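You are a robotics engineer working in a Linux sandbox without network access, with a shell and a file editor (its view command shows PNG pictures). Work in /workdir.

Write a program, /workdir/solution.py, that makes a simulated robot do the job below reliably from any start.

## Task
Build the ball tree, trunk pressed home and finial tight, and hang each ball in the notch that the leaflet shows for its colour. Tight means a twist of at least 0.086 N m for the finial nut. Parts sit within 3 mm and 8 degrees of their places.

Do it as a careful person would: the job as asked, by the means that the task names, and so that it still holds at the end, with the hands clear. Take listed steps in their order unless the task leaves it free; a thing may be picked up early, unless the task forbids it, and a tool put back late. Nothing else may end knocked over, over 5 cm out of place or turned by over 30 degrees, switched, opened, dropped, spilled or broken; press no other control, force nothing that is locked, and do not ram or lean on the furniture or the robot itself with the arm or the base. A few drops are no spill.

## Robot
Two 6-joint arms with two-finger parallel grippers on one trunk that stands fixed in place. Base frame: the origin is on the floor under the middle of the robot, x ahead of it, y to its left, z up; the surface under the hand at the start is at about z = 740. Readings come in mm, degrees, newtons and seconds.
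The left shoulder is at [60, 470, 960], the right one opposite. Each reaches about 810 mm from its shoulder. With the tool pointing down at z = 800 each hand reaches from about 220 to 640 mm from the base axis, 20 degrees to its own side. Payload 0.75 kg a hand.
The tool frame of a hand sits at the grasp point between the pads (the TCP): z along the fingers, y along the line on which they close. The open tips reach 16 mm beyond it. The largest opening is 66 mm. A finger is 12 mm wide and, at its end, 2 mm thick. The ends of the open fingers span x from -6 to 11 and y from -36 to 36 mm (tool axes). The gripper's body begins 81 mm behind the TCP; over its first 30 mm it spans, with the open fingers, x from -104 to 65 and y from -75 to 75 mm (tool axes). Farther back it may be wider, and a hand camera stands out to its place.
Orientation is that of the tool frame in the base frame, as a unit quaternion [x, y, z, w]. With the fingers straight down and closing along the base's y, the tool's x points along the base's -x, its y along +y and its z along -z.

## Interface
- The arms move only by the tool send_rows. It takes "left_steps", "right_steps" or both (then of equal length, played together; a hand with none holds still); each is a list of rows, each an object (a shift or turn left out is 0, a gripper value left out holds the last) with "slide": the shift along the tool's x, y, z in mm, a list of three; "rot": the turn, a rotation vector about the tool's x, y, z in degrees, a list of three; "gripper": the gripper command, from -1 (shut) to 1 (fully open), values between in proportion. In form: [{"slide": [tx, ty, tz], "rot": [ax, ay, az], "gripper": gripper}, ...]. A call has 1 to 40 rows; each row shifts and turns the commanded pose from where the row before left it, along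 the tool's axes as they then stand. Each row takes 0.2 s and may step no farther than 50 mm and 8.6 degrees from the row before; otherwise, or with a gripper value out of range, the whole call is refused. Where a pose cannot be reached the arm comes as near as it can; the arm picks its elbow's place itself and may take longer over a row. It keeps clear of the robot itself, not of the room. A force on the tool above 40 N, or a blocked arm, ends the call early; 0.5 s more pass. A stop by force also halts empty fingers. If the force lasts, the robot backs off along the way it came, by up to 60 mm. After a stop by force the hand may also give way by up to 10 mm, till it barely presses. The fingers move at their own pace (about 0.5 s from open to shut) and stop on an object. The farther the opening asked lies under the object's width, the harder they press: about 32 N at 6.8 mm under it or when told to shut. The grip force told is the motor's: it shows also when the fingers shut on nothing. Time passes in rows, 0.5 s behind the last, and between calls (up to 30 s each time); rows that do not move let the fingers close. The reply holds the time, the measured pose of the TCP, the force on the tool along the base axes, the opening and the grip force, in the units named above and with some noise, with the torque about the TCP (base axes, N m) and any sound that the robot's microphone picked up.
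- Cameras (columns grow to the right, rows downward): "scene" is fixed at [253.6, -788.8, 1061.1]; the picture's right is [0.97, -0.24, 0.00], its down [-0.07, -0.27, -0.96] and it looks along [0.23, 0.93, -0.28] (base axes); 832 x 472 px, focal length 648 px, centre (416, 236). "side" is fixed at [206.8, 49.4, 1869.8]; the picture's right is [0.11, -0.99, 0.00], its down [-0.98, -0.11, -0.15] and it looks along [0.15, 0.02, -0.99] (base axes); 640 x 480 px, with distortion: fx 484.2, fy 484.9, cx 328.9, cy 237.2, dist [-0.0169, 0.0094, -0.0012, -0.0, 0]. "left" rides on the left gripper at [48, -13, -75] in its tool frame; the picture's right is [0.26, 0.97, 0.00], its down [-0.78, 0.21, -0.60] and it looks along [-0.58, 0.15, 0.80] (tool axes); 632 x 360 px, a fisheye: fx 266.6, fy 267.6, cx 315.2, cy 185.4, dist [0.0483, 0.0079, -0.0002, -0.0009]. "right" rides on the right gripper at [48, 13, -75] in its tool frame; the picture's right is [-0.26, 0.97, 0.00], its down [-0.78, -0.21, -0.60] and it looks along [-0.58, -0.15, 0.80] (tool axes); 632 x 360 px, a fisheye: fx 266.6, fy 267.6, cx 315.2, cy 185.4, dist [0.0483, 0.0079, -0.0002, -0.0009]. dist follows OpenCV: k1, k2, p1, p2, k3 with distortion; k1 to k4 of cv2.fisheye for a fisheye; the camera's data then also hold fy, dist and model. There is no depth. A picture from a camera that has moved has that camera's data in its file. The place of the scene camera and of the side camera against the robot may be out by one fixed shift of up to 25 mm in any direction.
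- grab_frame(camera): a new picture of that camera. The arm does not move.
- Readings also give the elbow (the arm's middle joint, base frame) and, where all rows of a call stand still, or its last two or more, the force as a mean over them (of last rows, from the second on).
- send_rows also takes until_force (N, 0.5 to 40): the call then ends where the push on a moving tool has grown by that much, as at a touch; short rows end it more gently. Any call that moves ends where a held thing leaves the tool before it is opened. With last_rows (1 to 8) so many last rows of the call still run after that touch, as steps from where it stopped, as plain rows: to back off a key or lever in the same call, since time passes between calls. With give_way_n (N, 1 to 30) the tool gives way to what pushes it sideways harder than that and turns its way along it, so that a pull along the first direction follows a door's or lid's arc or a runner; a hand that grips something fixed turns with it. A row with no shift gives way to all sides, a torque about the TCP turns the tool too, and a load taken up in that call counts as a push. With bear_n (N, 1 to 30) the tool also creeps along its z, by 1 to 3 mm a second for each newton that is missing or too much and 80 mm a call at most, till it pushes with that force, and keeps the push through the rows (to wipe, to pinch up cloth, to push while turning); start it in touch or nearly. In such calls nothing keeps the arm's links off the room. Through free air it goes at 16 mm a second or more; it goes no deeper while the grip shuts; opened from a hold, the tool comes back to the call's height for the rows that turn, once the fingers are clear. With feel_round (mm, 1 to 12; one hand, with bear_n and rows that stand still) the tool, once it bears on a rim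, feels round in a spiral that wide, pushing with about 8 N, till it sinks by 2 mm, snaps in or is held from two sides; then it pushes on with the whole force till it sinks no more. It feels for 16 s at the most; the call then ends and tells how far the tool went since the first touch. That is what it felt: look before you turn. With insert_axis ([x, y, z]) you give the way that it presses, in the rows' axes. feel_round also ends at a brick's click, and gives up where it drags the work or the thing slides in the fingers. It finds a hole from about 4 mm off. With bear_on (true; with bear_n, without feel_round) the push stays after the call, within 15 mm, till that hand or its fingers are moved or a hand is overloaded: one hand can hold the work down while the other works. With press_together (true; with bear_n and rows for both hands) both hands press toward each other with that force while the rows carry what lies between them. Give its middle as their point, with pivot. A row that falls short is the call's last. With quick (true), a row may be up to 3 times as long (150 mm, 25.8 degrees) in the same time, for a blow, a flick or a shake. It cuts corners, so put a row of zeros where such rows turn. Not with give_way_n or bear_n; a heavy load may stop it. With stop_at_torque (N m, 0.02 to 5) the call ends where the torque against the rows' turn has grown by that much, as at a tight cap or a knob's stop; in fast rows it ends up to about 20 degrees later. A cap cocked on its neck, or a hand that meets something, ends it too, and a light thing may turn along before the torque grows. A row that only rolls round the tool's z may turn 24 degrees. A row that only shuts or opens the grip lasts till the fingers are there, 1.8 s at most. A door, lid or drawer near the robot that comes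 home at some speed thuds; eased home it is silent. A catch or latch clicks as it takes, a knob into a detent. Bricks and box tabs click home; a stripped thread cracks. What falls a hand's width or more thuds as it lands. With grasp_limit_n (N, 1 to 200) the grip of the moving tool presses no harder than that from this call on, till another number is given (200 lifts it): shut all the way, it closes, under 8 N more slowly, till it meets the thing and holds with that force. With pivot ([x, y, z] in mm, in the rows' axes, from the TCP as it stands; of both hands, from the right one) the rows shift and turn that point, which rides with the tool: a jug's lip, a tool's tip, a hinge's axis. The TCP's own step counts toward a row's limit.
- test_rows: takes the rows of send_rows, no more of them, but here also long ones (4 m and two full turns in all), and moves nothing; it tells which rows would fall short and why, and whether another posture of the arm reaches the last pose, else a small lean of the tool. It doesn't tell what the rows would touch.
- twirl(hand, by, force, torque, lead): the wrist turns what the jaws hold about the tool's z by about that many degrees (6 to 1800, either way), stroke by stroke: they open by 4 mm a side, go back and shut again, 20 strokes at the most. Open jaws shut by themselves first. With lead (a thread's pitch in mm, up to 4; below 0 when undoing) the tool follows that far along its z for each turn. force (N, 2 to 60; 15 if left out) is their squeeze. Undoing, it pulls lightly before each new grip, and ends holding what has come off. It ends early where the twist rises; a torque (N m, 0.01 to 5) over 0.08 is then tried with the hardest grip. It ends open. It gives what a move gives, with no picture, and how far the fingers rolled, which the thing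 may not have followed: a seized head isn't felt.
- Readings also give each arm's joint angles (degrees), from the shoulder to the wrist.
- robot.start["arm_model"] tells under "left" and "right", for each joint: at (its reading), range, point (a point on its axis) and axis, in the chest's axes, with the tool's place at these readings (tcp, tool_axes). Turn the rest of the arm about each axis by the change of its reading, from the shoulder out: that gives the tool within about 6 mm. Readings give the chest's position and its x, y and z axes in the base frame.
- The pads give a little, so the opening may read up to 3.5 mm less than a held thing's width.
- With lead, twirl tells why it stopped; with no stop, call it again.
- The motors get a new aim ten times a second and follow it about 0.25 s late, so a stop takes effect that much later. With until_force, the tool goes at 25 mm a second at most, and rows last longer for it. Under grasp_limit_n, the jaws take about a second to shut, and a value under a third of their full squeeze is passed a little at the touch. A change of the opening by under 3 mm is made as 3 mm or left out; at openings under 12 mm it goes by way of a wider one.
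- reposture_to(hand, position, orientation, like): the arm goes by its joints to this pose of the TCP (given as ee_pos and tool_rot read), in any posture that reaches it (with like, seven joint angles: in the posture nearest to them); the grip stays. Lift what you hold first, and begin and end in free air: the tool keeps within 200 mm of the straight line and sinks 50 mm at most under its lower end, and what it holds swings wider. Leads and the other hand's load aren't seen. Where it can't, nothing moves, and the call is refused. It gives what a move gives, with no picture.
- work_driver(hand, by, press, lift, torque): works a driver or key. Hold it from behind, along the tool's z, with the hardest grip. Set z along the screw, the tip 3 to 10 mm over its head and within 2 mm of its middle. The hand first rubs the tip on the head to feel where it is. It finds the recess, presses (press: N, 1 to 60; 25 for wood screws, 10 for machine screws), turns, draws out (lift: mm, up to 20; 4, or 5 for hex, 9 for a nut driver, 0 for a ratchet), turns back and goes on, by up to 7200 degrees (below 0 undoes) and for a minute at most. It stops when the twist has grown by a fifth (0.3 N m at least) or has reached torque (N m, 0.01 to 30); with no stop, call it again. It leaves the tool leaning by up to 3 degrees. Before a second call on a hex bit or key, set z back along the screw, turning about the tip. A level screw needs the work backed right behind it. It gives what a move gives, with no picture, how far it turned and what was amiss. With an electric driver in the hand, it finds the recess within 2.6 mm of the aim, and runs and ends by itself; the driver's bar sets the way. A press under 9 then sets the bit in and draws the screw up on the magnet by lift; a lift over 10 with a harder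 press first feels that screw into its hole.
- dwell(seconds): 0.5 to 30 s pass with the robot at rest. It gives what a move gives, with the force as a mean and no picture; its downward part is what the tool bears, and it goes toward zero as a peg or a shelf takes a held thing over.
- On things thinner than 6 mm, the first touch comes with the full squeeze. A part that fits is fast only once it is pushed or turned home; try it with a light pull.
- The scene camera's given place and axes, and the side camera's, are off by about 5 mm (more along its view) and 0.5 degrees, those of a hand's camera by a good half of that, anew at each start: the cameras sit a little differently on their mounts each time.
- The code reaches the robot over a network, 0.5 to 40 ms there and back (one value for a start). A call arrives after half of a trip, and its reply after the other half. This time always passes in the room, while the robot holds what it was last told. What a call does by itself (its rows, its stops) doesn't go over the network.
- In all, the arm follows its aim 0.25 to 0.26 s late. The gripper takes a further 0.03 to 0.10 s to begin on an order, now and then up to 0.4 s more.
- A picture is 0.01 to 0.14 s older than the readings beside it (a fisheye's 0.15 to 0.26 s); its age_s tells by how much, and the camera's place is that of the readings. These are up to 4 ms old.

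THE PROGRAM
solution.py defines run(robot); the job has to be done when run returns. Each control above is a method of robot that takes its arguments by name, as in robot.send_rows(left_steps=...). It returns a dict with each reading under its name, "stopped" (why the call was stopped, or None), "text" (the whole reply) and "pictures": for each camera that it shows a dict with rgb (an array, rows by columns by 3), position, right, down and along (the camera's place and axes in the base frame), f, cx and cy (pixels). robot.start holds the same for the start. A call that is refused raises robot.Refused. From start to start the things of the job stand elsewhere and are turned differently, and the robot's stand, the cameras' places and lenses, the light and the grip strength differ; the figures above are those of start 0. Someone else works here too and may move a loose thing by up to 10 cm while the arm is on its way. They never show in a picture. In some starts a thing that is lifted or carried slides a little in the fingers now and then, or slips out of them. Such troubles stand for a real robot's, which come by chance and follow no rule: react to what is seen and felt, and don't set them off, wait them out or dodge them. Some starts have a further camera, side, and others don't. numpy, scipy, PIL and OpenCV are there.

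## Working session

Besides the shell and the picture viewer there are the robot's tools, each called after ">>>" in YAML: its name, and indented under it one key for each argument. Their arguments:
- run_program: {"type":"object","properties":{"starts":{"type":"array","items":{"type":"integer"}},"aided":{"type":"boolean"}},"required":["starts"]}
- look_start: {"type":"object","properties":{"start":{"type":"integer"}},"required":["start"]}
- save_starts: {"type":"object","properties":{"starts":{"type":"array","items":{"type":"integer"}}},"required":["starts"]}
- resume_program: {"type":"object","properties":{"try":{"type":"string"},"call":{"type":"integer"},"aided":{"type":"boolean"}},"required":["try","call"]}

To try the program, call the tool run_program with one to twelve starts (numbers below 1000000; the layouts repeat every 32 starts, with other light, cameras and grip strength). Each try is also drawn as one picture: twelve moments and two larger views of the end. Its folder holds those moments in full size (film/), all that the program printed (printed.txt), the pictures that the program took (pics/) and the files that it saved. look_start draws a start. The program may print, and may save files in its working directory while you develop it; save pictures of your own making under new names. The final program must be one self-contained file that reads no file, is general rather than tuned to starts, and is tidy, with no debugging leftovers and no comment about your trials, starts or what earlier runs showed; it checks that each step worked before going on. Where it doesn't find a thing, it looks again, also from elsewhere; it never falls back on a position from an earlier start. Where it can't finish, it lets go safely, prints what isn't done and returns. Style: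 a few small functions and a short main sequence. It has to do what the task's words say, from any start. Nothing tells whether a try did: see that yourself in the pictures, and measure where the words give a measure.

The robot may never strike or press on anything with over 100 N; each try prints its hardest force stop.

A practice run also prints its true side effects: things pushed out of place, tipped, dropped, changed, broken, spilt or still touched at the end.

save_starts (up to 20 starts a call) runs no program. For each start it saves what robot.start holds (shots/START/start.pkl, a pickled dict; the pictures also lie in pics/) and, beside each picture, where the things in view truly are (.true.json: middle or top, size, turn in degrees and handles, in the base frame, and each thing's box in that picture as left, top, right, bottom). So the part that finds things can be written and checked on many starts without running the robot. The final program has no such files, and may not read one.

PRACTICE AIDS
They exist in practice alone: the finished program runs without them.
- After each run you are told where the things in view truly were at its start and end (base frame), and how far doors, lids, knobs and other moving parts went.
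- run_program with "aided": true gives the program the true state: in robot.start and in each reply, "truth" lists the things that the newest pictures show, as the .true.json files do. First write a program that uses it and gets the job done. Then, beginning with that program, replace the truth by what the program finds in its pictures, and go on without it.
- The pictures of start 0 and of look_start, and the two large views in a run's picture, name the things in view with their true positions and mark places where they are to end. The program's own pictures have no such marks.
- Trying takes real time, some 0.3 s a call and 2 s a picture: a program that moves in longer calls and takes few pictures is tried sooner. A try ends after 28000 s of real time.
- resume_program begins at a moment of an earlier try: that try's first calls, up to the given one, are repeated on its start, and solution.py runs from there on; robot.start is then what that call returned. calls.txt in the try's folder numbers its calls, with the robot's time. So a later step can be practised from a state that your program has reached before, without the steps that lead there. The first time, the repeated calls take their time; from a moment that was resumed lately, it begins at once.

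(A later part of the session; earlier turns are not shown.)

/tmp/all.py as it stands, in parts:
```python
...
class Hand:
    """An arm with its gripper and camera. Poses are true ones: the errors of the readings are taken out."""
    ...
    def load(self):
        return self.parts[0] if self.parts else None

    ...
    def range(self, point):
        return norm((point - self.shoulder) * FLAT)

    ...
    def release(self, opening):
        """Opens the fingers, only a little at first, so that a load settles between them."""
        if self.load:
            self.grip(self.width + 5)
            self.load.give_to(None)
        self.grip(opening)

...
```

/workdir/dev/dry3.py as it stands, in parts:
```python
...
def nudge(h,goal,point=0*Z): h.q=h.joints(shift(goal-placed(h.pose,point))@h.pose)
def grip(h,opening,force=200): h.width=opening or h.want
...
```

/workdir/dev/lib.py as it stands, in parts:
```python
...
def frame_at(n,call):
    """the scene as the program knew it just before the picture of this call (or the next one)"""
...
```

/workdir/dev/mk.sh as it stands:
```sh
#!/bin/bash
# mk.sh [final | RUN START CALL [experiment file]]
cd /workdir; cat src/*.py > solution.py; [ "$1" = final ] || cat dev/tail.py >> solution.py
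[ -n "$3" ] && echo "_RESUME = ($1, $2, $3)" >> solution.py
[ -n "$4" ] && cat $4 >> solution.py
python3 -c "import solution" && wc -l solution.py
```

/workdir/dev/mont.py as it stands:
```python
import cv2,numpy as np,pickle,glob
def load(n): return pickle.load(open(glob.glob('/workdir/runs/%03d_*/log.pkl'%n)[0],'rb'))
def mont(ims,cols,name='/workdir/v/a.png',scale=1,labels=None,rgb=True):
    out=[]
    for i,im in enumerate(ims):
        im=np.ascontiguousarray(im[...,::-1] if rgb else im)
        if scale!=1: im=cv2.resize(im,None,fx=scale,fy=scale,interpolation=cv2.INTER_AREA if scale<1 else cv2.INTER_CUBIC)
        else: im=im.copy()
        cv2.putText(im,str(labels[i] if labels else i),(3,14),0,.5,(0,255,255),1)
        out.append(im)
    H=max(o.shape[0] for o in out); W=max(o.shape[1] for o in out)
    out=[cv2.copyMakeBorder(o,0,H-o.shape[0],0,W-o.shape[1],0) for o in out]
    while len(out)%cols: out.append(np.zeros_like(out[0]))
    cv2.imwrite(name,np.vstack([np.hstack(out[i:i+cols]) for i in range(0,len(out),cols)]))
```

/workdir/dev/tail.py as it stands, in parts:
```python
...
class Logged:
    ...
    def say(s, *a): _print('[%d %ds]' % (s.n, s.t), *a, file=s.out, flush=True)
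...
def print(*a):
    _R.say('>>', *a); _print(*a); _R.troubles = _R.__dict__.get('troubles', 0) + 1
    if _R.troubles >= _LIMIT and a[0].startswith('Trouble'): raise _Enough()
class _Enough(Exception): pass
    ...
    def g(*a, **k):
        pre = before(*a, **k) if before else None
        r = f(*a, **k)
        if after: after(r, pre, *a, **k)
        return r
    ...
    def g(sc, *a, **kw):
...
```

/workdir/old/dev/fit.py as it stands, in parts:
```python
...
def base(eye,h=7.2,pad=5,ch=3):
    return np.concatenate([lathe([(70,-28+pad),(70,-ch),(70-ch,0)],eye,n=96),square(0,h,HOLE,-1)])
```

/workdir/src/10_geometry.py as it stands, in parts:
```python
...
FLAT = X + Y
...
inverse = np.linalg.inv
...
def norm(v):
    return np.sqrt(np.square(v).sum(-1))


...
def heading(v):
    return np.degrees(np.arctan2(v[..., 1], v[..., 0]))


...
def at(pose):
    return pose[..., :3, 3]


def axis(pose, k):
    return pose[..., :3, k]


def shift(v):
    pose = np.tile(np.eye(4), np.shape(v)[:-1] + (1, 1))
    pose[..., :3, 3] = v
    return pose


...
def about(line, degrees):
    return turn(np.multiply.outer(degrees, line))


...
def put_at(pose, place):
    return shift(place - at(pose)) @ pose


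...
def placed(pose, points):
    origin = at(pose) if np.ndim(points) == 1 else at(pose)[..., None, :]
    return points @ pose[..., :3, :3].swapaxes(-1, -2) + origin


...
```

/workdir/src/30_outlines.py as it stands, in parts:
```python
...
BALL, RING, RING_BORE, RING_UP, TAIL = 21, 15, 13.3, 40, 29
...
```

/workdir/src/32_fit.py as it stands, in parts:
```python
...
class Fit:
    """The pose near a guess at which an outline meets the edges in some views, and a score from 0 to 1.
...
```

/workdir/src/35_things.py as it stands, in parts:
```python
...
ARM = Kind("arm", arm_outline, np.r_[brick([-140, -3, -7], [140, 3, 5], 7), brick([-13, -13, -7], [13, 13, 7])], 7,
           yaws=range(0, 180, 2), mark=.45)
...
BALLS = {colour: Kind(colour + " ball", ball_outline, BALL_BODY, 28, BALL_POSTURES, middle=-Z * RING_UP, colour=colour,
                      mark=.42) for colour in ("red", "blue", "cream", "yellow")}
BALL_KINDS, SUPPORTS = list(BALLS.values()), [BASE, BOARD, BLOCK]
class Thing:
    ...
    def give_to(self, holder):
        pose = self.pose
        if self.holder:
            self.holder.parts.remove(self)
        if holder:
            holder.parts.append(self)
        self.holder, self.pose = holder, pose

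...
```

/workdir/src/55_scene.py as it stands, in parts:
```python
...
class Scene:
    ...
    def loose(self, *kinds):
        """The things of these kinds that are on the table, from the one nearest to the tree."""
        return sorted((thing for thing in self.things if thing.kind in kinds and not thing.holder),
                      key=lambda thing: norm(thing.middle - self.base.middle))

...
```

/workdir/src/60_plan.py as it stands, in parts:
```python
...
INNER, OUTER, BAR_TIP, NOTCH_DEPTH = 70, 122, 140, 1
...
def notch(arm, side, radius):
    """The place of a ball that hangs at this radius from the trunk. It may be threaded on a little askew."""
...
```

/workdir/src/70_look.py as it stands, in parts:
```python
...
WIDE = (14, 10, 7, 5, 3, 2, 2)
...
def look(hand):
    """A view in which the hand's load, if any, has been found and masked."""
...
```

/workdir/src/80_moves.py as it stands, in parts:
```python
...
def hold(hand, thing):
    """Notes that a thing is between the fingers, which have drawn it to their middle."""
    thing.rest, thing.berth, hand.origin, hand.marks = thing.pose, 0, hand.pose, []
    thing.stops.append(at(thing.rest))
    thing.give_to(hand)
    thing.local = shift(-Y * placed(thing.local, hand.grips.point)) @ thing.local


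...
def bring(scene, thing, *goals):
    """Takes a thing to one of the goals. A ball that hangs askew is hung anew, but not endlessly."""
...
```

```bash
cd /workdir; grep -n -A16 "^def notch" src/60_plan.py; cat src/32_fit.py src/70_look.py; grep -n -A22 "^def ball_outline" src/30_outlines.py; grep -n -A22 "^def arm_outline" src/30_outlines.py
```

```text
182:def notch(arm, side, radius):
183-    """The place of a ball that hangs at this radius from the trunk. It may be threaded on a little askew."""
184-    yaws, pitches, rolls = np.array(list(itertools.product((-5, 0, 5), range(-21, 22, 7), range(-30, 31, 10)))).T
185-    turns = product(about(Z, yaws) @ about(Y, pitches) @ about(X, rolls), about(Z, [0, 180]))
186-    entry = [[BAR_TIP + 22 - radius, 0, 11.5], [BAR_TIP - 5 - radius, 0, 11.5], [0, 0, 11.5], [0, 0, 2.5]]
187-    return Places(arm, about(Z, side) @ shift([radius, 0, NOTCH_DEPTH - RING_BORE]), turns, entry, [RING_GRIPS],
188-                  np.repeat(3 * abs(yaws) + .7 * abs(pitches) + 1.3 * abs(rolls), 2), paces=(6, 6, 2.5))
189-
190-
191-def free_spots(scene, thing, radius, step=30):
192-    """Points on the table with a free circle of this radius round them."""
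193-    inland = cv2.distanceTransform(np.pad(scene.top.astype(np.uint8), 1), cv2.DIST_L2, 3)[1:-1, 1:-1] * CELL
194-    every = slice(None, None, int(step / CELL))
195-    spots = GRID[every, every][inland[every, every] > radius + 20]
196-    others = np.concatenate([other.points for other in scene.things if other not in thing.family])
197-    return spots[cKDTree(others * FLAT).query(spots * FLAT)[0] > radius]
198-


# ---------------------------------------------------------------- fitting outlines to pictures

def find_edges(view, rows, reach):
    """Seeks an edge across each outline point: normals, pixels found, their weights, and what is in sight."""
    points, kind = rows[:, :3], rows[:, 9:]
    uv = view.project(points)
    side = np.cross(rows[:, 3:6], points - view.eye)
    side = unit(side * np.sign((side * rows[:, 6:9]).sum(1))[:, None])
    tangent = unit(view.project(points + .2 * rows[:, 3:6]) - uv)
    normal = tangent[:, ::-1] * [1, -1]
    normal *= np.sign(((view.project(points + .2 * side) - uv) * normal).sum(1))[:, None]
    steps = np.arange(-reach - 1.5, reach + 1.6, .5)
    line = uv[:, None] + normal[:, None] * steps[:, None]
    profile = sum(sample(view.channels, line + tangent[:, None] * k) for k in (-1, 0, 1)) / 3
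    fall = np.moveaxis(profile[:, :-4] - profile[:, 4:], 2, 0)
    light, red, green = fall[:3] / (profile[..., 0].mean(1)[:, None] + 15)
    size = np.sqrt(light ** 2 + red ** 2 + 2 * green ** 2)
    edge = np.select([kind == WOOD, kind == HOLE, kind == BRASS],
                     [np.maximum(red, 0) + .15 * size, light, np.maximum(.7 * red + green, .4 * fall[3])], size).clip(0)
    steps, hidden = steps[2:-2], sample(view.hidden, line[:, 2:-2], 2) > np.where(kind == BY_FINGER, 1.1, .1)
    peak = np.pad((edge[:, 1:-1] >= edge[:, :-2]) & (edge[:, 1:-1] > edge[:, 2:]), ((0, 0), (1, 1)))
    merit = (peak & ~hidden) * (np.minimum(edge, .35) + .1 * edge) * (1 - .5 * (steps / (reach + .5)) ** 2)
    i, k = merit.argmax(1).clip(1, len(steps) - 2), np.arange(len(uv))
    a, b, c = edge[k, i - 1], edge[k, i], edge[k, i + 1]
    offset = steps[i] + .5 * np.clip(.5 * (a - c) / (a - 2 * b + c - 1e-9), -.5, .5)
    seen = ~hidden[:, len(steps) // 2]
    return normal, uv + normal * offset[:, None], np.clip((b - .04) / .16, 0, 1) * (merit[k, i] > 0) * seen, seen


class Fit:
    """The pose near a guess at which an outline meets the edges in some views, and a score from 0 to 1.

    The spread tells how far the guess may be out: mm along, then degrees about the axes of the pivot.
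    """

    def __init__(self, views, shape, guess, spread, reaches=(8, 5, 3, 2, 2), pivot=None):
        prior, change = np.diag(1 / np.array(spread, float) ** 2), np.zeros(6)
        self.pose, self.pivot = guess, shift(at(guess)) if pivot is None else pivot
        for reach in reaches:
            slope, error, weight, seen = map(np.concatenate, zip(*[self.measure(v, shape, reach) for v in views]))
            step = np.zeros(6)
            for scale in (reach / 2, reach / 3, reach / 4, reach / 4):
                trust = weight / (1 + ((error - slope @ step) / scale) ** 2) ** 2 / max(.5, scale) ** 2
                step = np.linalg.solve(slope.T @ (slope * trust[:, None]) + prior,
                                       slope.T @ (trust * error) - prior @ change)
            change += step
            self.pose = self.pivot @ shift(change[:3]) @ turn(change[3:]) @ inverse(self.pivot) @ guess
        self.good = weight * (abs(error - slope @ step) < 1 + .3 * (len(views) > 1))
        self.seen = seen.mean()
        self.score = self.good.sum() / max(seen.sum(), .25 * len(seen))
        self.match = self.good.sum() / max(seen.sum(), min(.25 * len(seen), 20))

    def measure(self, view, shape, reach):
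        own = shape(placed(inverse(self.pose), view.eye))
        rows = moved(own, self.pose)
        normal, found, weight, seen = find_edges(view, rows, reach)
        self.rows, self.edges = own, (own[:, :3], normal, found)
        uv = view.project(rows[:, :3])
        slope = np.stack([((view.project(rows[:, :3] + .1 * axis(self.pivot, k)) - uv) * normal).sum(1) / .1
                          for k in range(3)], 1)
        slope = np.c_[slope, np.radians(np.cross(placed(inverse(self.pivot), rows[:, :3]), slope))]
        return slope, ((found - uv) * normal).sum(1), weight, seen


# ---------------------------------------------------------------- keeping track of things

WIDE = (14, 10, 7, 5, 3, 2, 2)
SLIDES = product(shift(np.outer([0, 2.5, 5, 8, -2.5], Z)), about(Y, [0, 4, -4]))
SLIPS = product(shift([0 * X, 6 * X, -6 * X, 6 * Z, 12 * Z]), about(Y, range(-60, 61, 12)))


def fit_moved(view, load, pivot, best, changes, margin):
    """The best fit so far, or that of the load moved by one of the changes if it is better by the margin."""
    fits = [Fit([view], load.outline, start, [3, .7, 3, 2, 6, 1], WIDE[1:], pivot)
            for start in pivot @ changes @ inverse(pivot) @ load.pose]
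    return max([best] + [fit for fit in fits if fit.score > best.score + margin and fit.good.sum() > best.good.sum()],
               key=lambda fit: fit.score)


def refit_load(view, hand):
    """Finds how the load sits in the fingers. So long as its earlier edges are in place, it has not slid or turned."""
    load = hand.load
    pivot = put_at(hand.pose, placed(load.pose, hand.grips.point))
    best = Fit([view], load.outline, load.pose, [2, .7, 2, .7, 1, .7], WIDE[2:], pivot)
    if not len(hand.marks) or Fit([view], lambda _: hand.marks, hand.pose, [.35] * 6, (2,)).match < .55:
        best = fit_moved(view, load, pivot, best, SLIDES, .06)
        if best.score < load.mark and hand.grips is not SPHERE_GRIPS:
            best = fit_moved(view, load, pivot, best, SLIPS, .15)
        elif best.score < .18:
            middle = sphere_centre([view], load.kind.colour, load.middle)
            best = locate_ball([view], load.kind.posed(middle, product(about(X, [0, 180]), BALL_POSTURES)))
    if best.score > load.mark - .1:
        load.pose = best.pose
    if best.score > load.mark:
        hand.marks = moved(best.rows[best.good > .5], load.local)


def look(hand):
    """A view in which the hand's load, if any, has been found and masked."""
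    view = hand.look()
    if hand.load:
        if hand.width < hand.grips.width - 7:
            raise Trouble("the %s slipped out of the fingers" % hand.load.kind.name)
        refit_load(view, hand)
        for member in hand.load.family:
            draw_hull(view.hidden, view.project(member.points))
    return view


def swing_arms(views, tree):
    """Finds how the arms are turned within their play on the trunk, which is taken to be midway between them."""
    arms, swings, yaws = [part for part in tree.parts if part.kind is ARM], np.array([0, 3, -3, 6, -6, 9, -9]), []
    for arm in arms:
        starts = arm.pose @ about(Z, swings)
        fits = [Fit(views, arm.own_outline, start, [.7, .7, .7, .3, .3, 2], WIDE[1:]) for start in starts]
        best = fits[np.argmax([fit.good.sum() for fit in fits] - abs(swings))]
        yaws.append(heading(axis(inverse(tree.pose) @ best.pose, 0)))
    midway = np.mean([(yaw + 45) % 90 - 45 for yaw in yaws] or 0)
    tree.pose = tree.pose @ about(Z, midway)
    for arm, yaw in zip(arms, yaws):
        square = 90 * round((yaw - midway) / 90)
        arm.local = put_at(about(Z, np.clip(yaw - midway, square - 5, square + 5)), at(arm.local))


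def sight(views, thing, swing=False):
    """Corrects the pose of a thing, and of what it is part of. Tells whether it is where it should be.

    The swing of the tree's arms needs views from several sides: an arm seen end on does not show it.
    """
    root = thing.root
    if root.kind in SUPPORTS:
        root.level()
    spread = [3, 3, 2, .6, .6, 2] if root.kind in SUPPORTS else [3, 3, 1.5, 2, 2, 5]
    before, root.pose = root.pose, Fit(views, root.outline, root.pose, spread, WIDE).pose
    if swing:
        swing_arms(views, root)
    if all(Fit(views, member.own_outline, member.pose, [.5] * 6, (3, 2)).match < member.kind.mark - .1
           for member in root.family if member is root or member.kind in (TRUNK, ARM)):
        root.pose = before
        return False
    return True


def find_again(views, support, allowed):
    """Finds a support that may have been shifted within the allowed cells, or turned. Tells whether it did."""
    support.level()
    place, yaw, _ = search(support.kind, views, allowed)
    place = at(locate(support.kind, views, place, yaw).pose)
    swings = np.arange(-90, 90, 6)
    starts = np.r_[[support.pose], put_at(about(Z, swings) @ support.pose, place)]
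    fits = [Fit(views, support.outline, start, [3, 3, 2, .3, .3, 3], WIDE[1:6]) for start in starts]
    best = fits[np.argmax([fit.score for fit in fits] - np.r_[0, .03 + abs(swings) / 2000])]
    before, support.pose = support.pose, best.pose
    if sight(views, support, swing=True):
        return True
    support.pose = before
    return False


def close_views(scene, point):
    """Two views of a point from different sides."""
    left, right = scene.hands
    hand, views = left if left.range(point) < max(640, right.range(point)) else right, []
    for _ in range(2):
        scene.go(hand, hand.viewpoint(point, scene.room(), views), OPEN)
        views.append(look(hand))
    return views


def believed(views, thing, fit):
    if thing.kind in BALL_KINDS:
        return colour_share(views, thing.kind, placed(fit.pose, thing.kind.middle)) > .25
    return fit.score > thing.mark


def fit_on_entry(views, thing):
    """The best fit of a thing at its seat or anywhere on its way in."""
    places, site = thing.seat
    offsets = np.r_[places.entry[1:], [0 * Z]]
    offsets = np.concatenate([np.linspace(a, b, int(norm(b - a) / 5) + 2) for a, b in zip(offsets, offsets[1:])])
    points = placed(places.site(site), offsets * X + 2 * Z if thing.kind in BALL_KINDS else offsets)
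    if thing.kind in BALL_KINDS:
        shares = colour_share(views, thing.kind, points + thing.kind.middle)
        points = points[shares >= .7 * shares.max()]
        return locate_ball(views, product(put_at(places.site(site), points), about(Z, [-15, 0, 15])))
    fits = [Fit(views, thing.outline, start, [1, 1, 2, 2, 2, 4], WIDE[3:]) for start in put_at(thing.pose, points)]
    return max(fits, key=lambda fit: fit.score - .002 * norm(at(fit.pose) - at(places.site(site))))


def refit(scene, views, thing, radius=110):
    """Finds a thing on its seat, or else where it was; a round one also within the radius. Tells whether it did."""
    if thing.seat:
        fit = fit_on_entry(views, thing)
    elif thing.kind.colour == "wood":
        along = axis(thing.pose, 2 if thing.kind is TRUNK else 0)
        fit = locate(thing.kind, views, thing.middle, heading(along) if thing.kind in (ARM, TRUNK) else 0)
    else:
        others = [other for other in scene.things if other is not thing and other.kind is thing.kind]
        fit = locate(thing.kind, views, search(thing.kind, views, around(thing.middle, radius), others)[0])
    if not believed(views, thing, fit):
        return False
    thing.pose = thing.rest = fit.pose
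    return True


def examine(scene, thing):
    """Finds the exact pose of a thing that is not held, and of the balls next to it."""
    point = placed(thing.pose, (thing.bulk.min(0) + thing.bulk.max(0)) / 2)
    views, root = close_views(scene, point), thing.root
    if root.kind in SUPPORTS and not find_again(views, root, around(root.middle, 130)):
        scene.stale = True
        raise Trouble("the %s is not where it was" % root.kind.name)
    if thing.kind not in SUPPORTS and not refit(scene, views, thing):
        thing.give_to(None)
        thing.seat, scene.stale = None, True
        raise Trouble("the %s is not where it was" % thing.kind.name)
    for ball in scene.loose(*BALL_KINDS):
        if (ball is not thing and norm(ball.middle - point) < 130 and min(shows(view, ball) for view in views) > .7
                and colour_share(views, ball.kind, ball.middle) < .4):
            refit(scene, views, ball)


def look_again(scene):
    """Surveys the table anew, since something has moved."""
    views = []
    for hand in sorted(scene.hands, key=lambda hand: hand.parked):
        scene.make_way_for(hand)
        room = Room([scene.walls, brick([200, -700, 850], [800, 900, 850], 15)],
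                    [thing.points for thing in scene.things if not thing.root.holder])
        views += survey_views(hand, room, look)
    known = []
    for support in scene.loose(*SUPPORTS):
        place = search(support.kind, views, scene.top & around(support.middle, 200), known)[0]
        find_again(best_views(views, place), support, around(place, 20))
        known += support.family
    loose = scene.loose(TRUNK, *PARTS)
    known += [thing for thing in loose if refit(scene, best_views(views, thing.middle), thing, 10)]
    for thing in loose:
        if thing not in known:
            place, yaw, likeness = search(thing.kind, views, scene.top, known)
            if likeness > .25:
                thing.pose = thing.rest = locate(thing.kind, best_views(views, place), place, yaw).pose
                known.append(thing)
    scene.stale = False
145:def ball_outline(eye):
146-    return np.concatenate([ring_outline(eye), sphere(-Z * RING_UP, BALL, eye)])
147-
148-
149-def fingertips_outline(_):
150-    """Origin: the TCP of the open hand."""
151-    corners, rows = np.array([[-1.55, 33, 17.4], [8.9, 33, 17.4], [-12.1, 35.7, -14.6], [15, 48.1, -14.6]]), []
152-    for side in (-1, 1):
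153-        a, b, c, d = corners * [1, side, 1]
154-        rows += [segment(a, c, Y * side + .3 * X, HOLE, 2.4), segment(b, d, -Y * side - X, HOLE, 2.6),
155-                 segment(a, b, -Z, HOLE, 1.3)]
156-    return np.concatenate(rows)
111:def arm_outline(eye):
112-    """Origin: the middle of the hub. The bar runs along x."""
113-    rows = [box([-13, -13, -7], [13, 13, 7], eye, 1.5), square_hole(7 * np.sign(eye[2]), 5.5)]
114-    for sign, (a, b) in itertools.product((-1, 1), ((20, 62), (78, 114), (130, 140))):
115-        piece = box([min(sign * a, sign * b), -3, -7], [max(sign * a, sign * b), 3, 5], eye, (b - a) / 9)
116-        rows.append(piece[(abs(piece[:, 3]) > .5) | (abs(piece[:, 0]) > 139)])
117-    return np.concatenate(rows)
118-
119-
120-def bead_outline(eye):
121-    """Origin: the middle."""
122-    ball, top = sphere(0 * Z, 20.3, eye), BEAD_HIGH / 2 * np.sign(eye[2])
123-    face = [circle(Z * top, 12.5, WOOD, 32), square_hole(top, 5.5)] if abs(eye[2]) > 25 else []
124-    return np.concatenate([ball[abs(ball[:, 2]) < BEAD_HIGH / 2]] + face)
125-
126-
127-def nut_outline(eye):
128-    """Origin: the middle. The tip points along z."""
129-    return lathe([(r, z - 14) for r, z in NUT_PROFILE], eye)
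130-
131-
132-def ring_outline(eye):
133-    """Origin: the middle of the ring, whose axis is x. The ball lies along -z."""
```

```bash
cd /workdir; grep -n "NOTCH_DEPTH\|BAR_TIP" src/*.py | head; python3 - <<'E'
import sys; sys.path.insert(0,'/workdir/dev')
from lib import *
ims=[]
for c in (1388,1409,1412,1421):
    sc,v=frame_at((39,60),c)
    arms=[t for t in sc.things if t.kind is ARM]
    a=arms[1] if c<1420 else arms[0]
    side=np.sign(placed(inverse(a.pose),v.eye)[0])
    print(v.n,placed(inverse(a.pose),v.eye))
    ims.append(v.pic['rgb'])
mont([cv2.resize(i,None,fx=1.5,fy=1.5,interpolation=cv2.INTER_CUBIC) for i in ims],2)
E
```

```text
src/60_plan.py:162:INNER, OUTER, BAR_TIP, NOTCH_DEPTH = 70, 122, 140, 1
src/60_plan.py:186:    entry = [[BAR_TIP + 22 - radius, 0, 11.5], [BAR_TIP - 5 - radius, 0, 11.5], [0, 0, 11.5], [0, 0, 2.5]]
src/60_plan.py:187:    return Places(arm, about(Z, side) @ shift([radius, 0, NOTCH_DEPTH - RING_BORE]), turns, entry, [RING_GRIPS],
src/60_plan.py:276:            costs += 4 * np.maximum(105 - norm((offsets - [0, BAR_TIP]).clip(0)), 0)
1388 [  -7.3 -210.8  130. ]
1409 [ -45.3 -220.2  150.4]
1412 [-106.8  -96.   153.8]
1421 [ -90.9 -174.9   59.4]
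```

View /workdir/v/a.png

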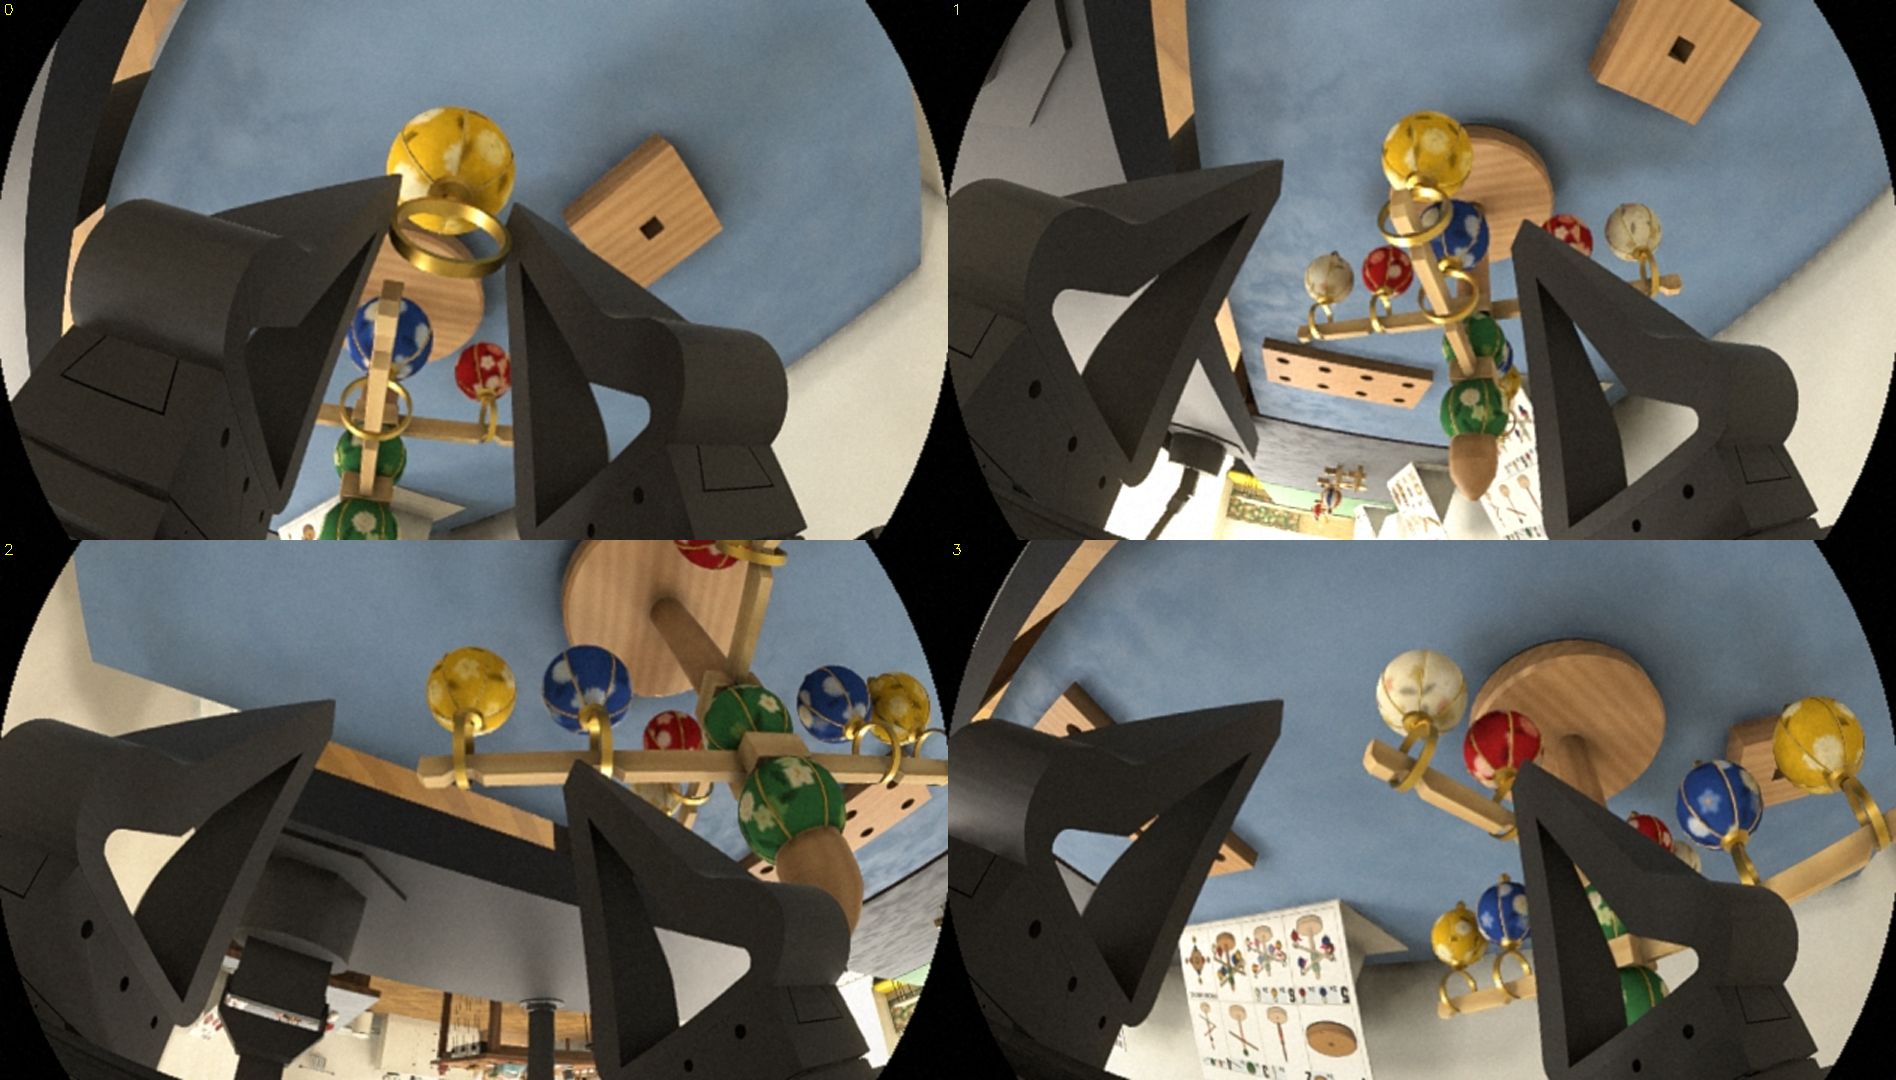

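```bash
cd /workdir; grep -n "BRING\|MOVE_TREE" runs/039_start60/out.txt | cut -c1-80 | tail -12; sed -n 132,146p src/30_outlines.py; grep -n -A14 "^def locate_ball" src/50_search.py; grep -n -B1 -A12 "^def comes_to_rest\|^def softness" src/10_geometry.py; cat src/20_camera.py | sed -n 20,73p
```

```text
132:[428 683s] MOVE_TREE  cpu124
164:[531 851s] BRING bead cpu150
186:[589 931s] BRING finial cpu163
218:[844 1279s] MOVE_TREE  cpu180
223:[850 1288s] BRING red ball cpu188
247:[911 1382s] BRING red ball cpu203
271:[975 1477s] BRING blue ball cpu216
307:[1078 1646s] BRING blue ball cpu244
347:[1190 1829s] BRING cream ball cpu273
371:[1245 1919s] BRING cream ball cpu287
395:[1302 2003s] BRING yellow ball cpu300
419:[1358 2083s] BRING yellow ball cpu313
def ring_outline(eye):
    """Origin: the middle of the ring, whose axis is x. The ball lies along -z."""
    out = np.roll(spokes(32), 1, axis=1)
    out = out[out[:, 2] > -.9]
    tangent, rows = np.cross(X, out), []
    across = unit(np.cross(tangent, out * RING - eye))
    for way in (across, -across):
        radius = np.where((way * out).sum(1) > 0, RING, RING_BORE)
        rows.append(outline(out * radius[:, None] + X * 2.2 * np.sign(way[:, :1]), tangent, way, BRASS))
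    rows = np.concatenate(rows)
    return rows[~behind_sphere(rows[:, :3], -Z * RING_UP, BALL + 1, eye)]


def ball_outline(eye):
    return np.concatenate([ring_outline(eye), sphere(-Z * RING_UP, BALL, eye)])
111:def locate_ball(views, starts):
112-    """The best fit of a ball near one of these poses. A few unlike ones that have brass on the ring are followed up."""
113-    merit, fits = brass_on_ring(views, starts), []
114-    for _ in range(4):
115-        start = starts[merit.argmax()]
116-        merit[(norm(at(starts) - at(start)) < 9) & (abs(axis(starts, 0) @ axis(start, 0)) > .96)] = -1
117-        start = start @ WOBBLES[brass_on_ring(views, start @ WOBBLES).argmax()]
118-        fits.append(Fit(views, ball_outline, start, [2, 2, 2, 4, 4, 4], (4, 3, 2, 2)))
119-        edges = Fit(views, ring_outline, fits[-1].pose, [.1] * 6, (2,)).good.sum() / 58 / len(views)
120-        fits[-1].score = (edges + brass_on_ring(views, fits[-1].pose)) / 2
121-    return max(fits, key=lambda fit: fit.score)
122-
123-
124-def locate(kind, views, place, yaw=0):
125-    """The best fit of a loose thing whose middle is near the place, in whichever posture."""
153-
154:def softness(q):
155-    """By how many degrees each joint sags from its aim, and by how many friction may hold it back."""
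156-    pull = (energy(q) - energy(q + np.eye(6))) / np.radians(1)
157-    return pull * [0, .27, .17, 3, 2.7, 0], abs(pull) * [0, .085, .1, 0, 0, 0] + [.28, .33, .24, .08, .08, .35]
158-
159-
160:def comes_to_rest(q, command):
161-    """Where joints at q come to rest under a commanded pose."""
162-    aim = backward(command)
163-    sag, friction = softness(aim)
164-    return np.clip(q, aim + sag - friction, aim + sag + friction)
        self.centre = np.array([picture["cx"], picture["cy"]])
        self.bend = np.r_[np.array(picture["dist"])[::-1], 1]
        self.hand, self.q, self.rgb = hand, hand.q, picture["rgb"]
        self.place()

    def smoothed(self):
        return cv2.GaussianBlur(self.rgb.astype(np.float32), (0, 0), .6)

    @cached_property
    def channels(self):
        """The light, redness, greenness and likeness to brass of each pixel."""
        return np.dstack([self.smoothed() @ CHANNELS.T, self.colour("brass", .8)])

    @property
    def tones(self):
        """The log warmth, green and light of each pixel."""
        return np.log(self.smoothed() + 5) @ CHANNELS[[1, 2, 0]].T

    @cached_property
    def hidden(self):
        """A mask of what is large, dark and grey: the fingers and the robot's trunk."""
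        warm, green, light = np.moveaxis(cv2.GaussianBlur(self.tones, (0, 0), 1) - self.hand.table_tones, 2, 0)
        dark = ((light < -.4) & (abs(warm - .33) < .22) & (abs(green) < .1) | (light < -1.7)).astype(np.uint8)
        _, label, stats, _ = cv2.connectedComponentsWithStats(cv2.morphologyEx(dark, cv2.MORPH_OPEN, np.ones((3, 3))))
        return cv2.dilate(((stats[label, 4] > 1500) & (label > 0)).astype(np.float32), np.ones((5, 5)))

    @cached_property
    def masks(self):
        """A mask for each colour. Tones count from the table's, to undo any cast."""
        warm, green, light = np.moveaxis(self.tones - self.hand.table_tones, 2, 0)
        least_warmth = np.where(light > .4, .33, .47)
        masks = {"table": (abs(warm) < .17) & (abs(green) < .045),
                 "wood": (abs(warm - .93) < .24) & (abs(green - .05) < .07) & (light > -.7),
                 "green": (green > .13 + .15 * warm ** 2) & (light < .15),
                 "brass": np.clip((green - .035) / .1, 0, 1) * (warm > .55),
                 "red": (green < -.08) & (warm > .6),
                 "blue": (warm < -.2) | (warm < .4) & (green < -.055),
                 "yellow": (warm > 1.25) & (green > .24),
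                 "cream": (warm > least_warmth) & (warm < .77) & (abs(green - .06) < .06) & (light > -.15)}
        return {name: (255 * mask).astype(np.uint8) for name, mask in masks.items()}

    def colour(self, name, blur=.1):
        return cv2.GaussianBlur(self.masks[name] / np.float32(255), (0, 0), blur)

    def place(self):
        self.tool = self.hand.true_pose(self.q)
        self.camera = self.tool @ self.hand.true_lens()
        self.eye = at(self.camera)

    def project(self, points):
        local = (points - self.eye) @ self.camera[:3, :3]
        r = norm(local[..., :2]) + 1e-9
        t = np.minimum(np.arctan2(r, local[..., 2]), 1.6)
        return local[..., :2] * (t * np.polyval(self.bend, t * t) / r)[..., None] * self.focal + self.centre
```

```bash
cd /workdir; cat > dev/x_plumb.py <<'E'

def _fine(hand, goal, point, across):
    for k in range(7):
        miss = placed(hand.pose, point) - goal
        if abs(miss @ across) < .2 and norm(miss) < 1: break
        hand.nudge(goal, point)
    return k, placed(hand.pose, point) - goal

def _hanging(view, ball, site):
    top = placed(ball.pose, Z * RING_BORE)
    pivot = put_at(site, top * FLAT + (at(site) + RING_BORE) * Z)
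    yaw = heading(axis(inverse(site) @ ball.pose, 0))
    fits = [Fit([view], ball_outline, pivot @ about(X, roll) @ about(Z, yaw) @ shift(-Z * RING_BORE), [1.5, 1, 1, 5, 1, 4], WIDE[2:], pivot) for roll in (0, 4, -4)]
    _R.say('      fits', *['%.2f/%.1f' % (f.score, _roll(site, f.pose)) for f in fits])
    return max(fits, key=lambda fit: fit.score)

def _roll(site, pose): return np.degrees(np.arcsin(axis(pose, 2) @ axis(site, 1)))

def _tb(ball, arm):
    T = _R.truth; c = placed(ball.pose, -27 * Z)
    u = min([u for u in T if u['name'] == ball.kind.name], key=lambda u: norm(u['centre'] - c))
    return 'TRUE %s y%d t%d' % (u['centre'], u['yaw'], u['tilt'])

_OFFS = iter([0, 0, .5, -.5, 1, -1, 1.7, -1.7] + [0] * 50)
def _trials(hand, ball):
    arm = ball.seat[0].holder
    site = ball.seat[0].site(ball.seat[1]); across = axis(site, 1); grip = inverse(ball.local)
    for k in range(_N):
        off = next(_OFFS) if _N > 5 else 0
        top = placed(ball.local, Z * RING_BORE)
        n, miss = _fine(hand, placed(site, Z * (RING_BORE + 1.8)) + across * off, top, across)
        before = ball.pose
        hand.release(hand.grips.opening)
        view = hand.look(); fit = _hanging(view, ball, site); ball.pose = fit.pose
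        roll = _roll(site, fit.pose); side = (at(fit.pose) - at(site)) @ across
        _R.say('  TRIAL off%+.1f n%d miss%+.2f z%+.1f held%+.1f -> roll%+.1f side%+.2f along%+.1f dz%+.1f topshift%+.2f' % (off, n, miss @ across, miss[2], _roll(site, before), roll, side, (at(fit.pose) - at(site)) @ axis(site, 0), (at(fit.pose) - at(site))[2], (placed(fit.pose, Z * RING_BORE) - placed(before, Z * RING_BORE)) @ across), _tb(ball, arm))
        if k == _N - 1 or _N <= 5 and abs(roll) < 1.7: break
        if not off: site = shift(across * side) @ site
        n, miss = _fine(hand, at(ball.pose), at(inverse(grip)), across)
        hand.grip(0, hand.grips.force); hold(hand, ball); look(hand)
        _R.say('     regrip n%d miss%+.2f roll%+.1f w%.1f' % (n, miss @ across, _roll(site, ball.pose), hand.width))
    ball.give_to(hand)

_goes_in = goes_in
def goes_in(plan, thing):
    r = _goes_in(plan, thing)
    if r and thing.kind in BALL_KINDS and thing.seat: _trials(plan.hand, thing)
    return r
def _release(self, opening):
    if self.load:
        if self.width < 40: self.grip(self.width + 5)
        self.load.give_to(None)
    if abs(self.width - opening) > 3: self.grip(opening)
Hand.release = _release
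_N = 10
def _EXPERIMENT(sc):
    global _N
    lower, upper = [t for t in sc.base.parts if t.kind is ARM]
    lower, upper = sorted((lower, upper), key=lambda a: at(a.pose)[2])
    for kind, arm in (('red', lower), ('red', lower), ('blue', upper)):
        ball = sc.loose(BALLS[kind])[0]
        taken = [at(t.pose) for t in sc.things if t.kind in BALL_KINDS and t.seat]
        goals = [g for g in (notch(arm, s, INNER) for s in (0, 180)) if all(norm(at(g.site(0)) - p) > 20 for p in taken)]
        bring(sc, ball, *goals); _N = 5
E
dev/mk.sh 39 60 850 dev/x_plumb.py
```

```text
2347 solution.py
```

>>> resume_program:
  try: "039_start60"
  call: 850
  aided: true

```text
start 60: the program ran to its end; ended at 1791 s after 391 calls; force stops 0; side effects: none; picture: runs/040_start60/film.png
truly, at the start (base frame, mm): tree base middle [346.0, 209.0, 754.0], turned 4.0 degrees; notched arm middle [444.0, 346.0, 747.0], turned -5.0 degrees; green bead middle [376.0, 480.0, 756.0], turned -171.0 degrees; red ball middle [264.0, 75.0, 782.0], turned 177.0 degrees; red ball middle [414.0, 74.0, 782.0], turned -18.0 degrees; cream ball middle [342.0, 24.0, 782.0], turned 105.0 degrees; cream ball middle [435.0, -1.0, 782.0], turned -125.0 degrees; notched arm middle [383.0, 415.0, 747.0], turned 0.0 degrees; green bead middle [253.0, 498.0, 756.0], turned 89.0 degrees; blue ball middle [461.0, -242.0, 782.0], turned 0.0 degrees; blue ball middle [566.0, -146.0, 782.0], turned 65.0 degrees; yellow ball middle [627.0, 188.0, 782.0], turned -87.0 degrees; yellow ball middle [528.0, 82.0, 782.0], turned -22.0 degrees; tree trunk middle [525.0, 493.0, 856.0], turned -89.0 degrees; finial nut middle [450.0, 615.0, 753.0], turned 11.0 degrees; ball board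 middle [370.0, -110.0, 750.0], turned -90.0 degrees
truly, at the end (base frame, mm): tree base middle [439.0, 308.0, 754.0], turned 34.0 degrees; notched arm middle [439.0, 308.0, 871.0], turned 33.0 degrees; green bead middle [439.0, 308.0, 894.0], turned 122.0 degrees; red ball middle [498.0, 347.0, 833.0], turned -149.0 degrees; red ball middle [379.0, 271.0, 833.0], turned 34.0 degrees; cream ball middle [342.0, 24.0, 782.0], turned 105.0 degrees; cream ball middle [435.0, -1.0, 782.0], turned -125.0 degrees; notched arm middle [439.0, 309.0, 917.0], turned -59.0 degrees; green bead middle [439.0, 308.0, 940.0], turned 31.0 degrees; blue ball middle [461.0, -242.0, 782.0], turned 0.0 degrees; blue ball middle [403.0, 368.0, 879.0], turned 121.0 degrees; yellow ball middle [408.0, 668.0, 782.0], turned -45.0 degrees; yellow ball middle [528.0, 82.0, 782.0], turned -22.0 degrees; tree trunk middle [439.0, 308.0, 858.0], turned -147.0 degrees; finial nut middle [439.0, 308.0, 973.0], turned 66.0 degrees; trunk block middle [524.0, 493.0, 753.0], turned -89.0 degrees
```

```bash
cd /workdir; grep "TRIAL\|regrip\|fits\|examined\|>>\|CRASH\|PUT" runs/040_start60/out.txt | cut -c1-190
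```

```text
[856 1304s]   examined red ball true-12-1-1 y-18 t0
[870 1324s]  PUT red ball left RING_GRIPS cost19 lean15>22 to arm [391.3 272.5 859.2] x-147 z(-148>7)
[914 1369s]       fits 0.62/-0.6 0.61/-0.6 0.61/-0.5
[914 1369s]   TRIAL off+0.0 n6 miss-0.22 z-0.3 held-0.3 -> roll-0.6 side-0.35 along-0.6 dz+0.4 topshift-0.26 TRUE [381.0, 271.0, 833.0] y36 t1
[918 1373s]      regrip n1 miss-0.14 roll-0.8 w29.0
[924 1379s]       fits 0.64/-0.6 0.61/-0.6 0.64/-0.5
[924 1379s]   TRIAL off+0.0 n2 miss-0.19 z-0.0 held-0.7 -> roll-0.5 side-0.18 along-0.0 dz+0.1 topshift-0.11 TRUE [380.0, 270.0, 833.0] y36 t0
[934 1387s]      regrip n6 miss+0.83 roll-0.7 w29.3
[939 1392s]       fits 0.60/1.1 0.37/-1.1 0.60/1.1
[939 1392s]   TRIAL off+0.5 n1 miss+0.11 z-0.3 held-0.5 -> roll+1.1 side-0.11 along+0.1 dz+0.1 topshift-0.45 TRUE [379.0, 271.0, 833.0] y36 t2
[946 1398s]      regrip n4 miss-0.19 roll+0.9 w29.3
[953 1405s]       fits 0.58/-1.2 0.56/-1.1 0.36/0.6
[953 1405s]   TRIAL off-0.5 n3 miss+0.18 z+0.7 held+1.0 -> roll-1.2 side-1.49 along-0.1 dz+0.1 topshift-1.44 TRUE [380.0, 271.0, 833.0] y35 t2
[959 1411s]      regrip n3 miss+0.19 roll-1.2 w29.4
[964 1417s]       fits 0.57/3.7 0.29/-3.8 0.58/3.9
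[964 1417s]   TRIAL off+1.0 n1 miss-0.11 z-0.7 held-1.3 -> roll+3.9 side+0.26 along-0.4 dz-0.1 topshift+0.28 TRUE [379.0, 272.0, 833.0] y36 t4
[970 1423s]      regrip n3 miss+0.03 roll+7.1 w29.7
[976 1429s]       fits 0.53/0.7 0.32/-2.0 0.55/0.7
[976 1429s]   TRIAL off-1.0 n2 miss+0.10 z+0.7 held+7.4 -> roll+0.7 side-0.45 along+1.7 dz+0.2 topshift+0.60 TRUE [378.0, 270.0, 833.0] y36 t2
[986 1438s]      regrip n6 miss+0.04 roll+2.8 w29.3
[993 1445s]       fits 0.29/-0.9 0.25/-4.6 0.56/4.5
[993 1445s]   TRIAL off+1.7 n3 miss+0.02 z+0.2 held+3.2 -> roll+4.5 side+0.27 along-0.4 dz+0.1 topshift-0.42 TRUE [379.0, 272.0, 833.0] y36 t5
[1003 1454s]      regrip n6 miss-0.37 roll+7.0 w29.4
[1009 1460s]       fits 0.28/-0.8 0.60/-5.2 0.29/3.7
[1009 1460s]   TRIAL off-1.7 n2 miss+0.17 z+0.4 held+7.0 -> roll-5.2 side-0.46 along+0.1 dz+0.1 topshift-0.13 TRUE [381.0, 269.0, 833.0] y37 t5
[1014 1465s]      regrip n2 miss+0.08 roll-5.3 w29.4
[1022 1472s]       fits 0.59/-2.7 0.60/-2.8 0.35/4.0
[1022 1472s]   TRIAL off+0.0 n4 miss-0.10 z+0.5 held-5.3 -> roll-2.8 side-0.13 along-0.5 dz+0.0 topshift-0.68 TRUE [381.0, 270.0, 833.0] y35 t2
[1030 1479s]      regrip n5 miss-0.00 roll-3.1 w29.3
[1041 1489s]       fits 0.55/1.0 0.57/0.9 0.56/1.0
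[1041 1489s]   TRIAL off+0.0 n6 miss+0.27 z+0.4 held-3.3 -> roll+0.9 side-0.21 along+0.1 dz+0.2 topshift-0.26 TRUE [379.0, 271.0, 833.0] y34 t2
[1048 1506s]   examined red ball true-12-2+0 y34 t2
[1054 1527s]   examined red ball true-11-2-1 y177 t0
[1069 1545s]  PUT red ball left RING_GRIPS cost17 lean26>27 to arm [509.5 348.7 858.7] x33 z(42>0)
[1110 1593s]       fits 0.48/1.2 0.56/-1.7 0.39/5.6
[1110 1593s]   TRIAL off+0.0 n4 miss-0.12 z+0.7 held+0.2 -> roll-1.7 side+0.03 along+0.8 dz+0.3 topshift-0.26 TRUE [498.0, 347.0, 833.0] y-148 t2
[1116 1599s]      regrip n3 miss+0.09 roll-2.4 w28.8
[1123 1605s]       fits 0.57/-0.9 0.38/-6.4 0.46/2.4
[1123 1605s]   TRIAL off+0.0 n3 miss-0.07 z+0.2 held-2.3 -> roll-0.9 side+0.16 along+0.3 dz+0.2 topshift+0.02 TRUE [498.0, 347.0, 833.0] y-149 t1
[1130 1616s]   examined red ball true-11-2+1 y-149 t1
[1137 1642s]   examined blue ball true-12-2-1 y65 t0
[1152 1669s]  PUT blue ball right RING_GRIPS cost42 lean17>16 to table [300.  70. 809.] x120 z(0>0)
[1180 1711s]   examined blue ball true-12-2-1 y120 t0
[1194 1731s]  PUT blue ball left RING_GRIPS cost5 lean1>0 to arm [413.5 370.3 904.7] x122 z(74>0)
[1234 1780s]       fits 0.73/1.6 0.49/-5.4 0.72/1.6
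[1234 1780s]   TRIAL off+0.0 n2 miss-0.16 z+0.2 held-0.5 -> roll+1.6 side-0.42 along-0.2 dz-0.2 topshift+0.11 TRUE [403.0, 368.0, 879.0] y121 t1
[1241 1791s]   examined blue ball true-12-2-0 y121 t1
```

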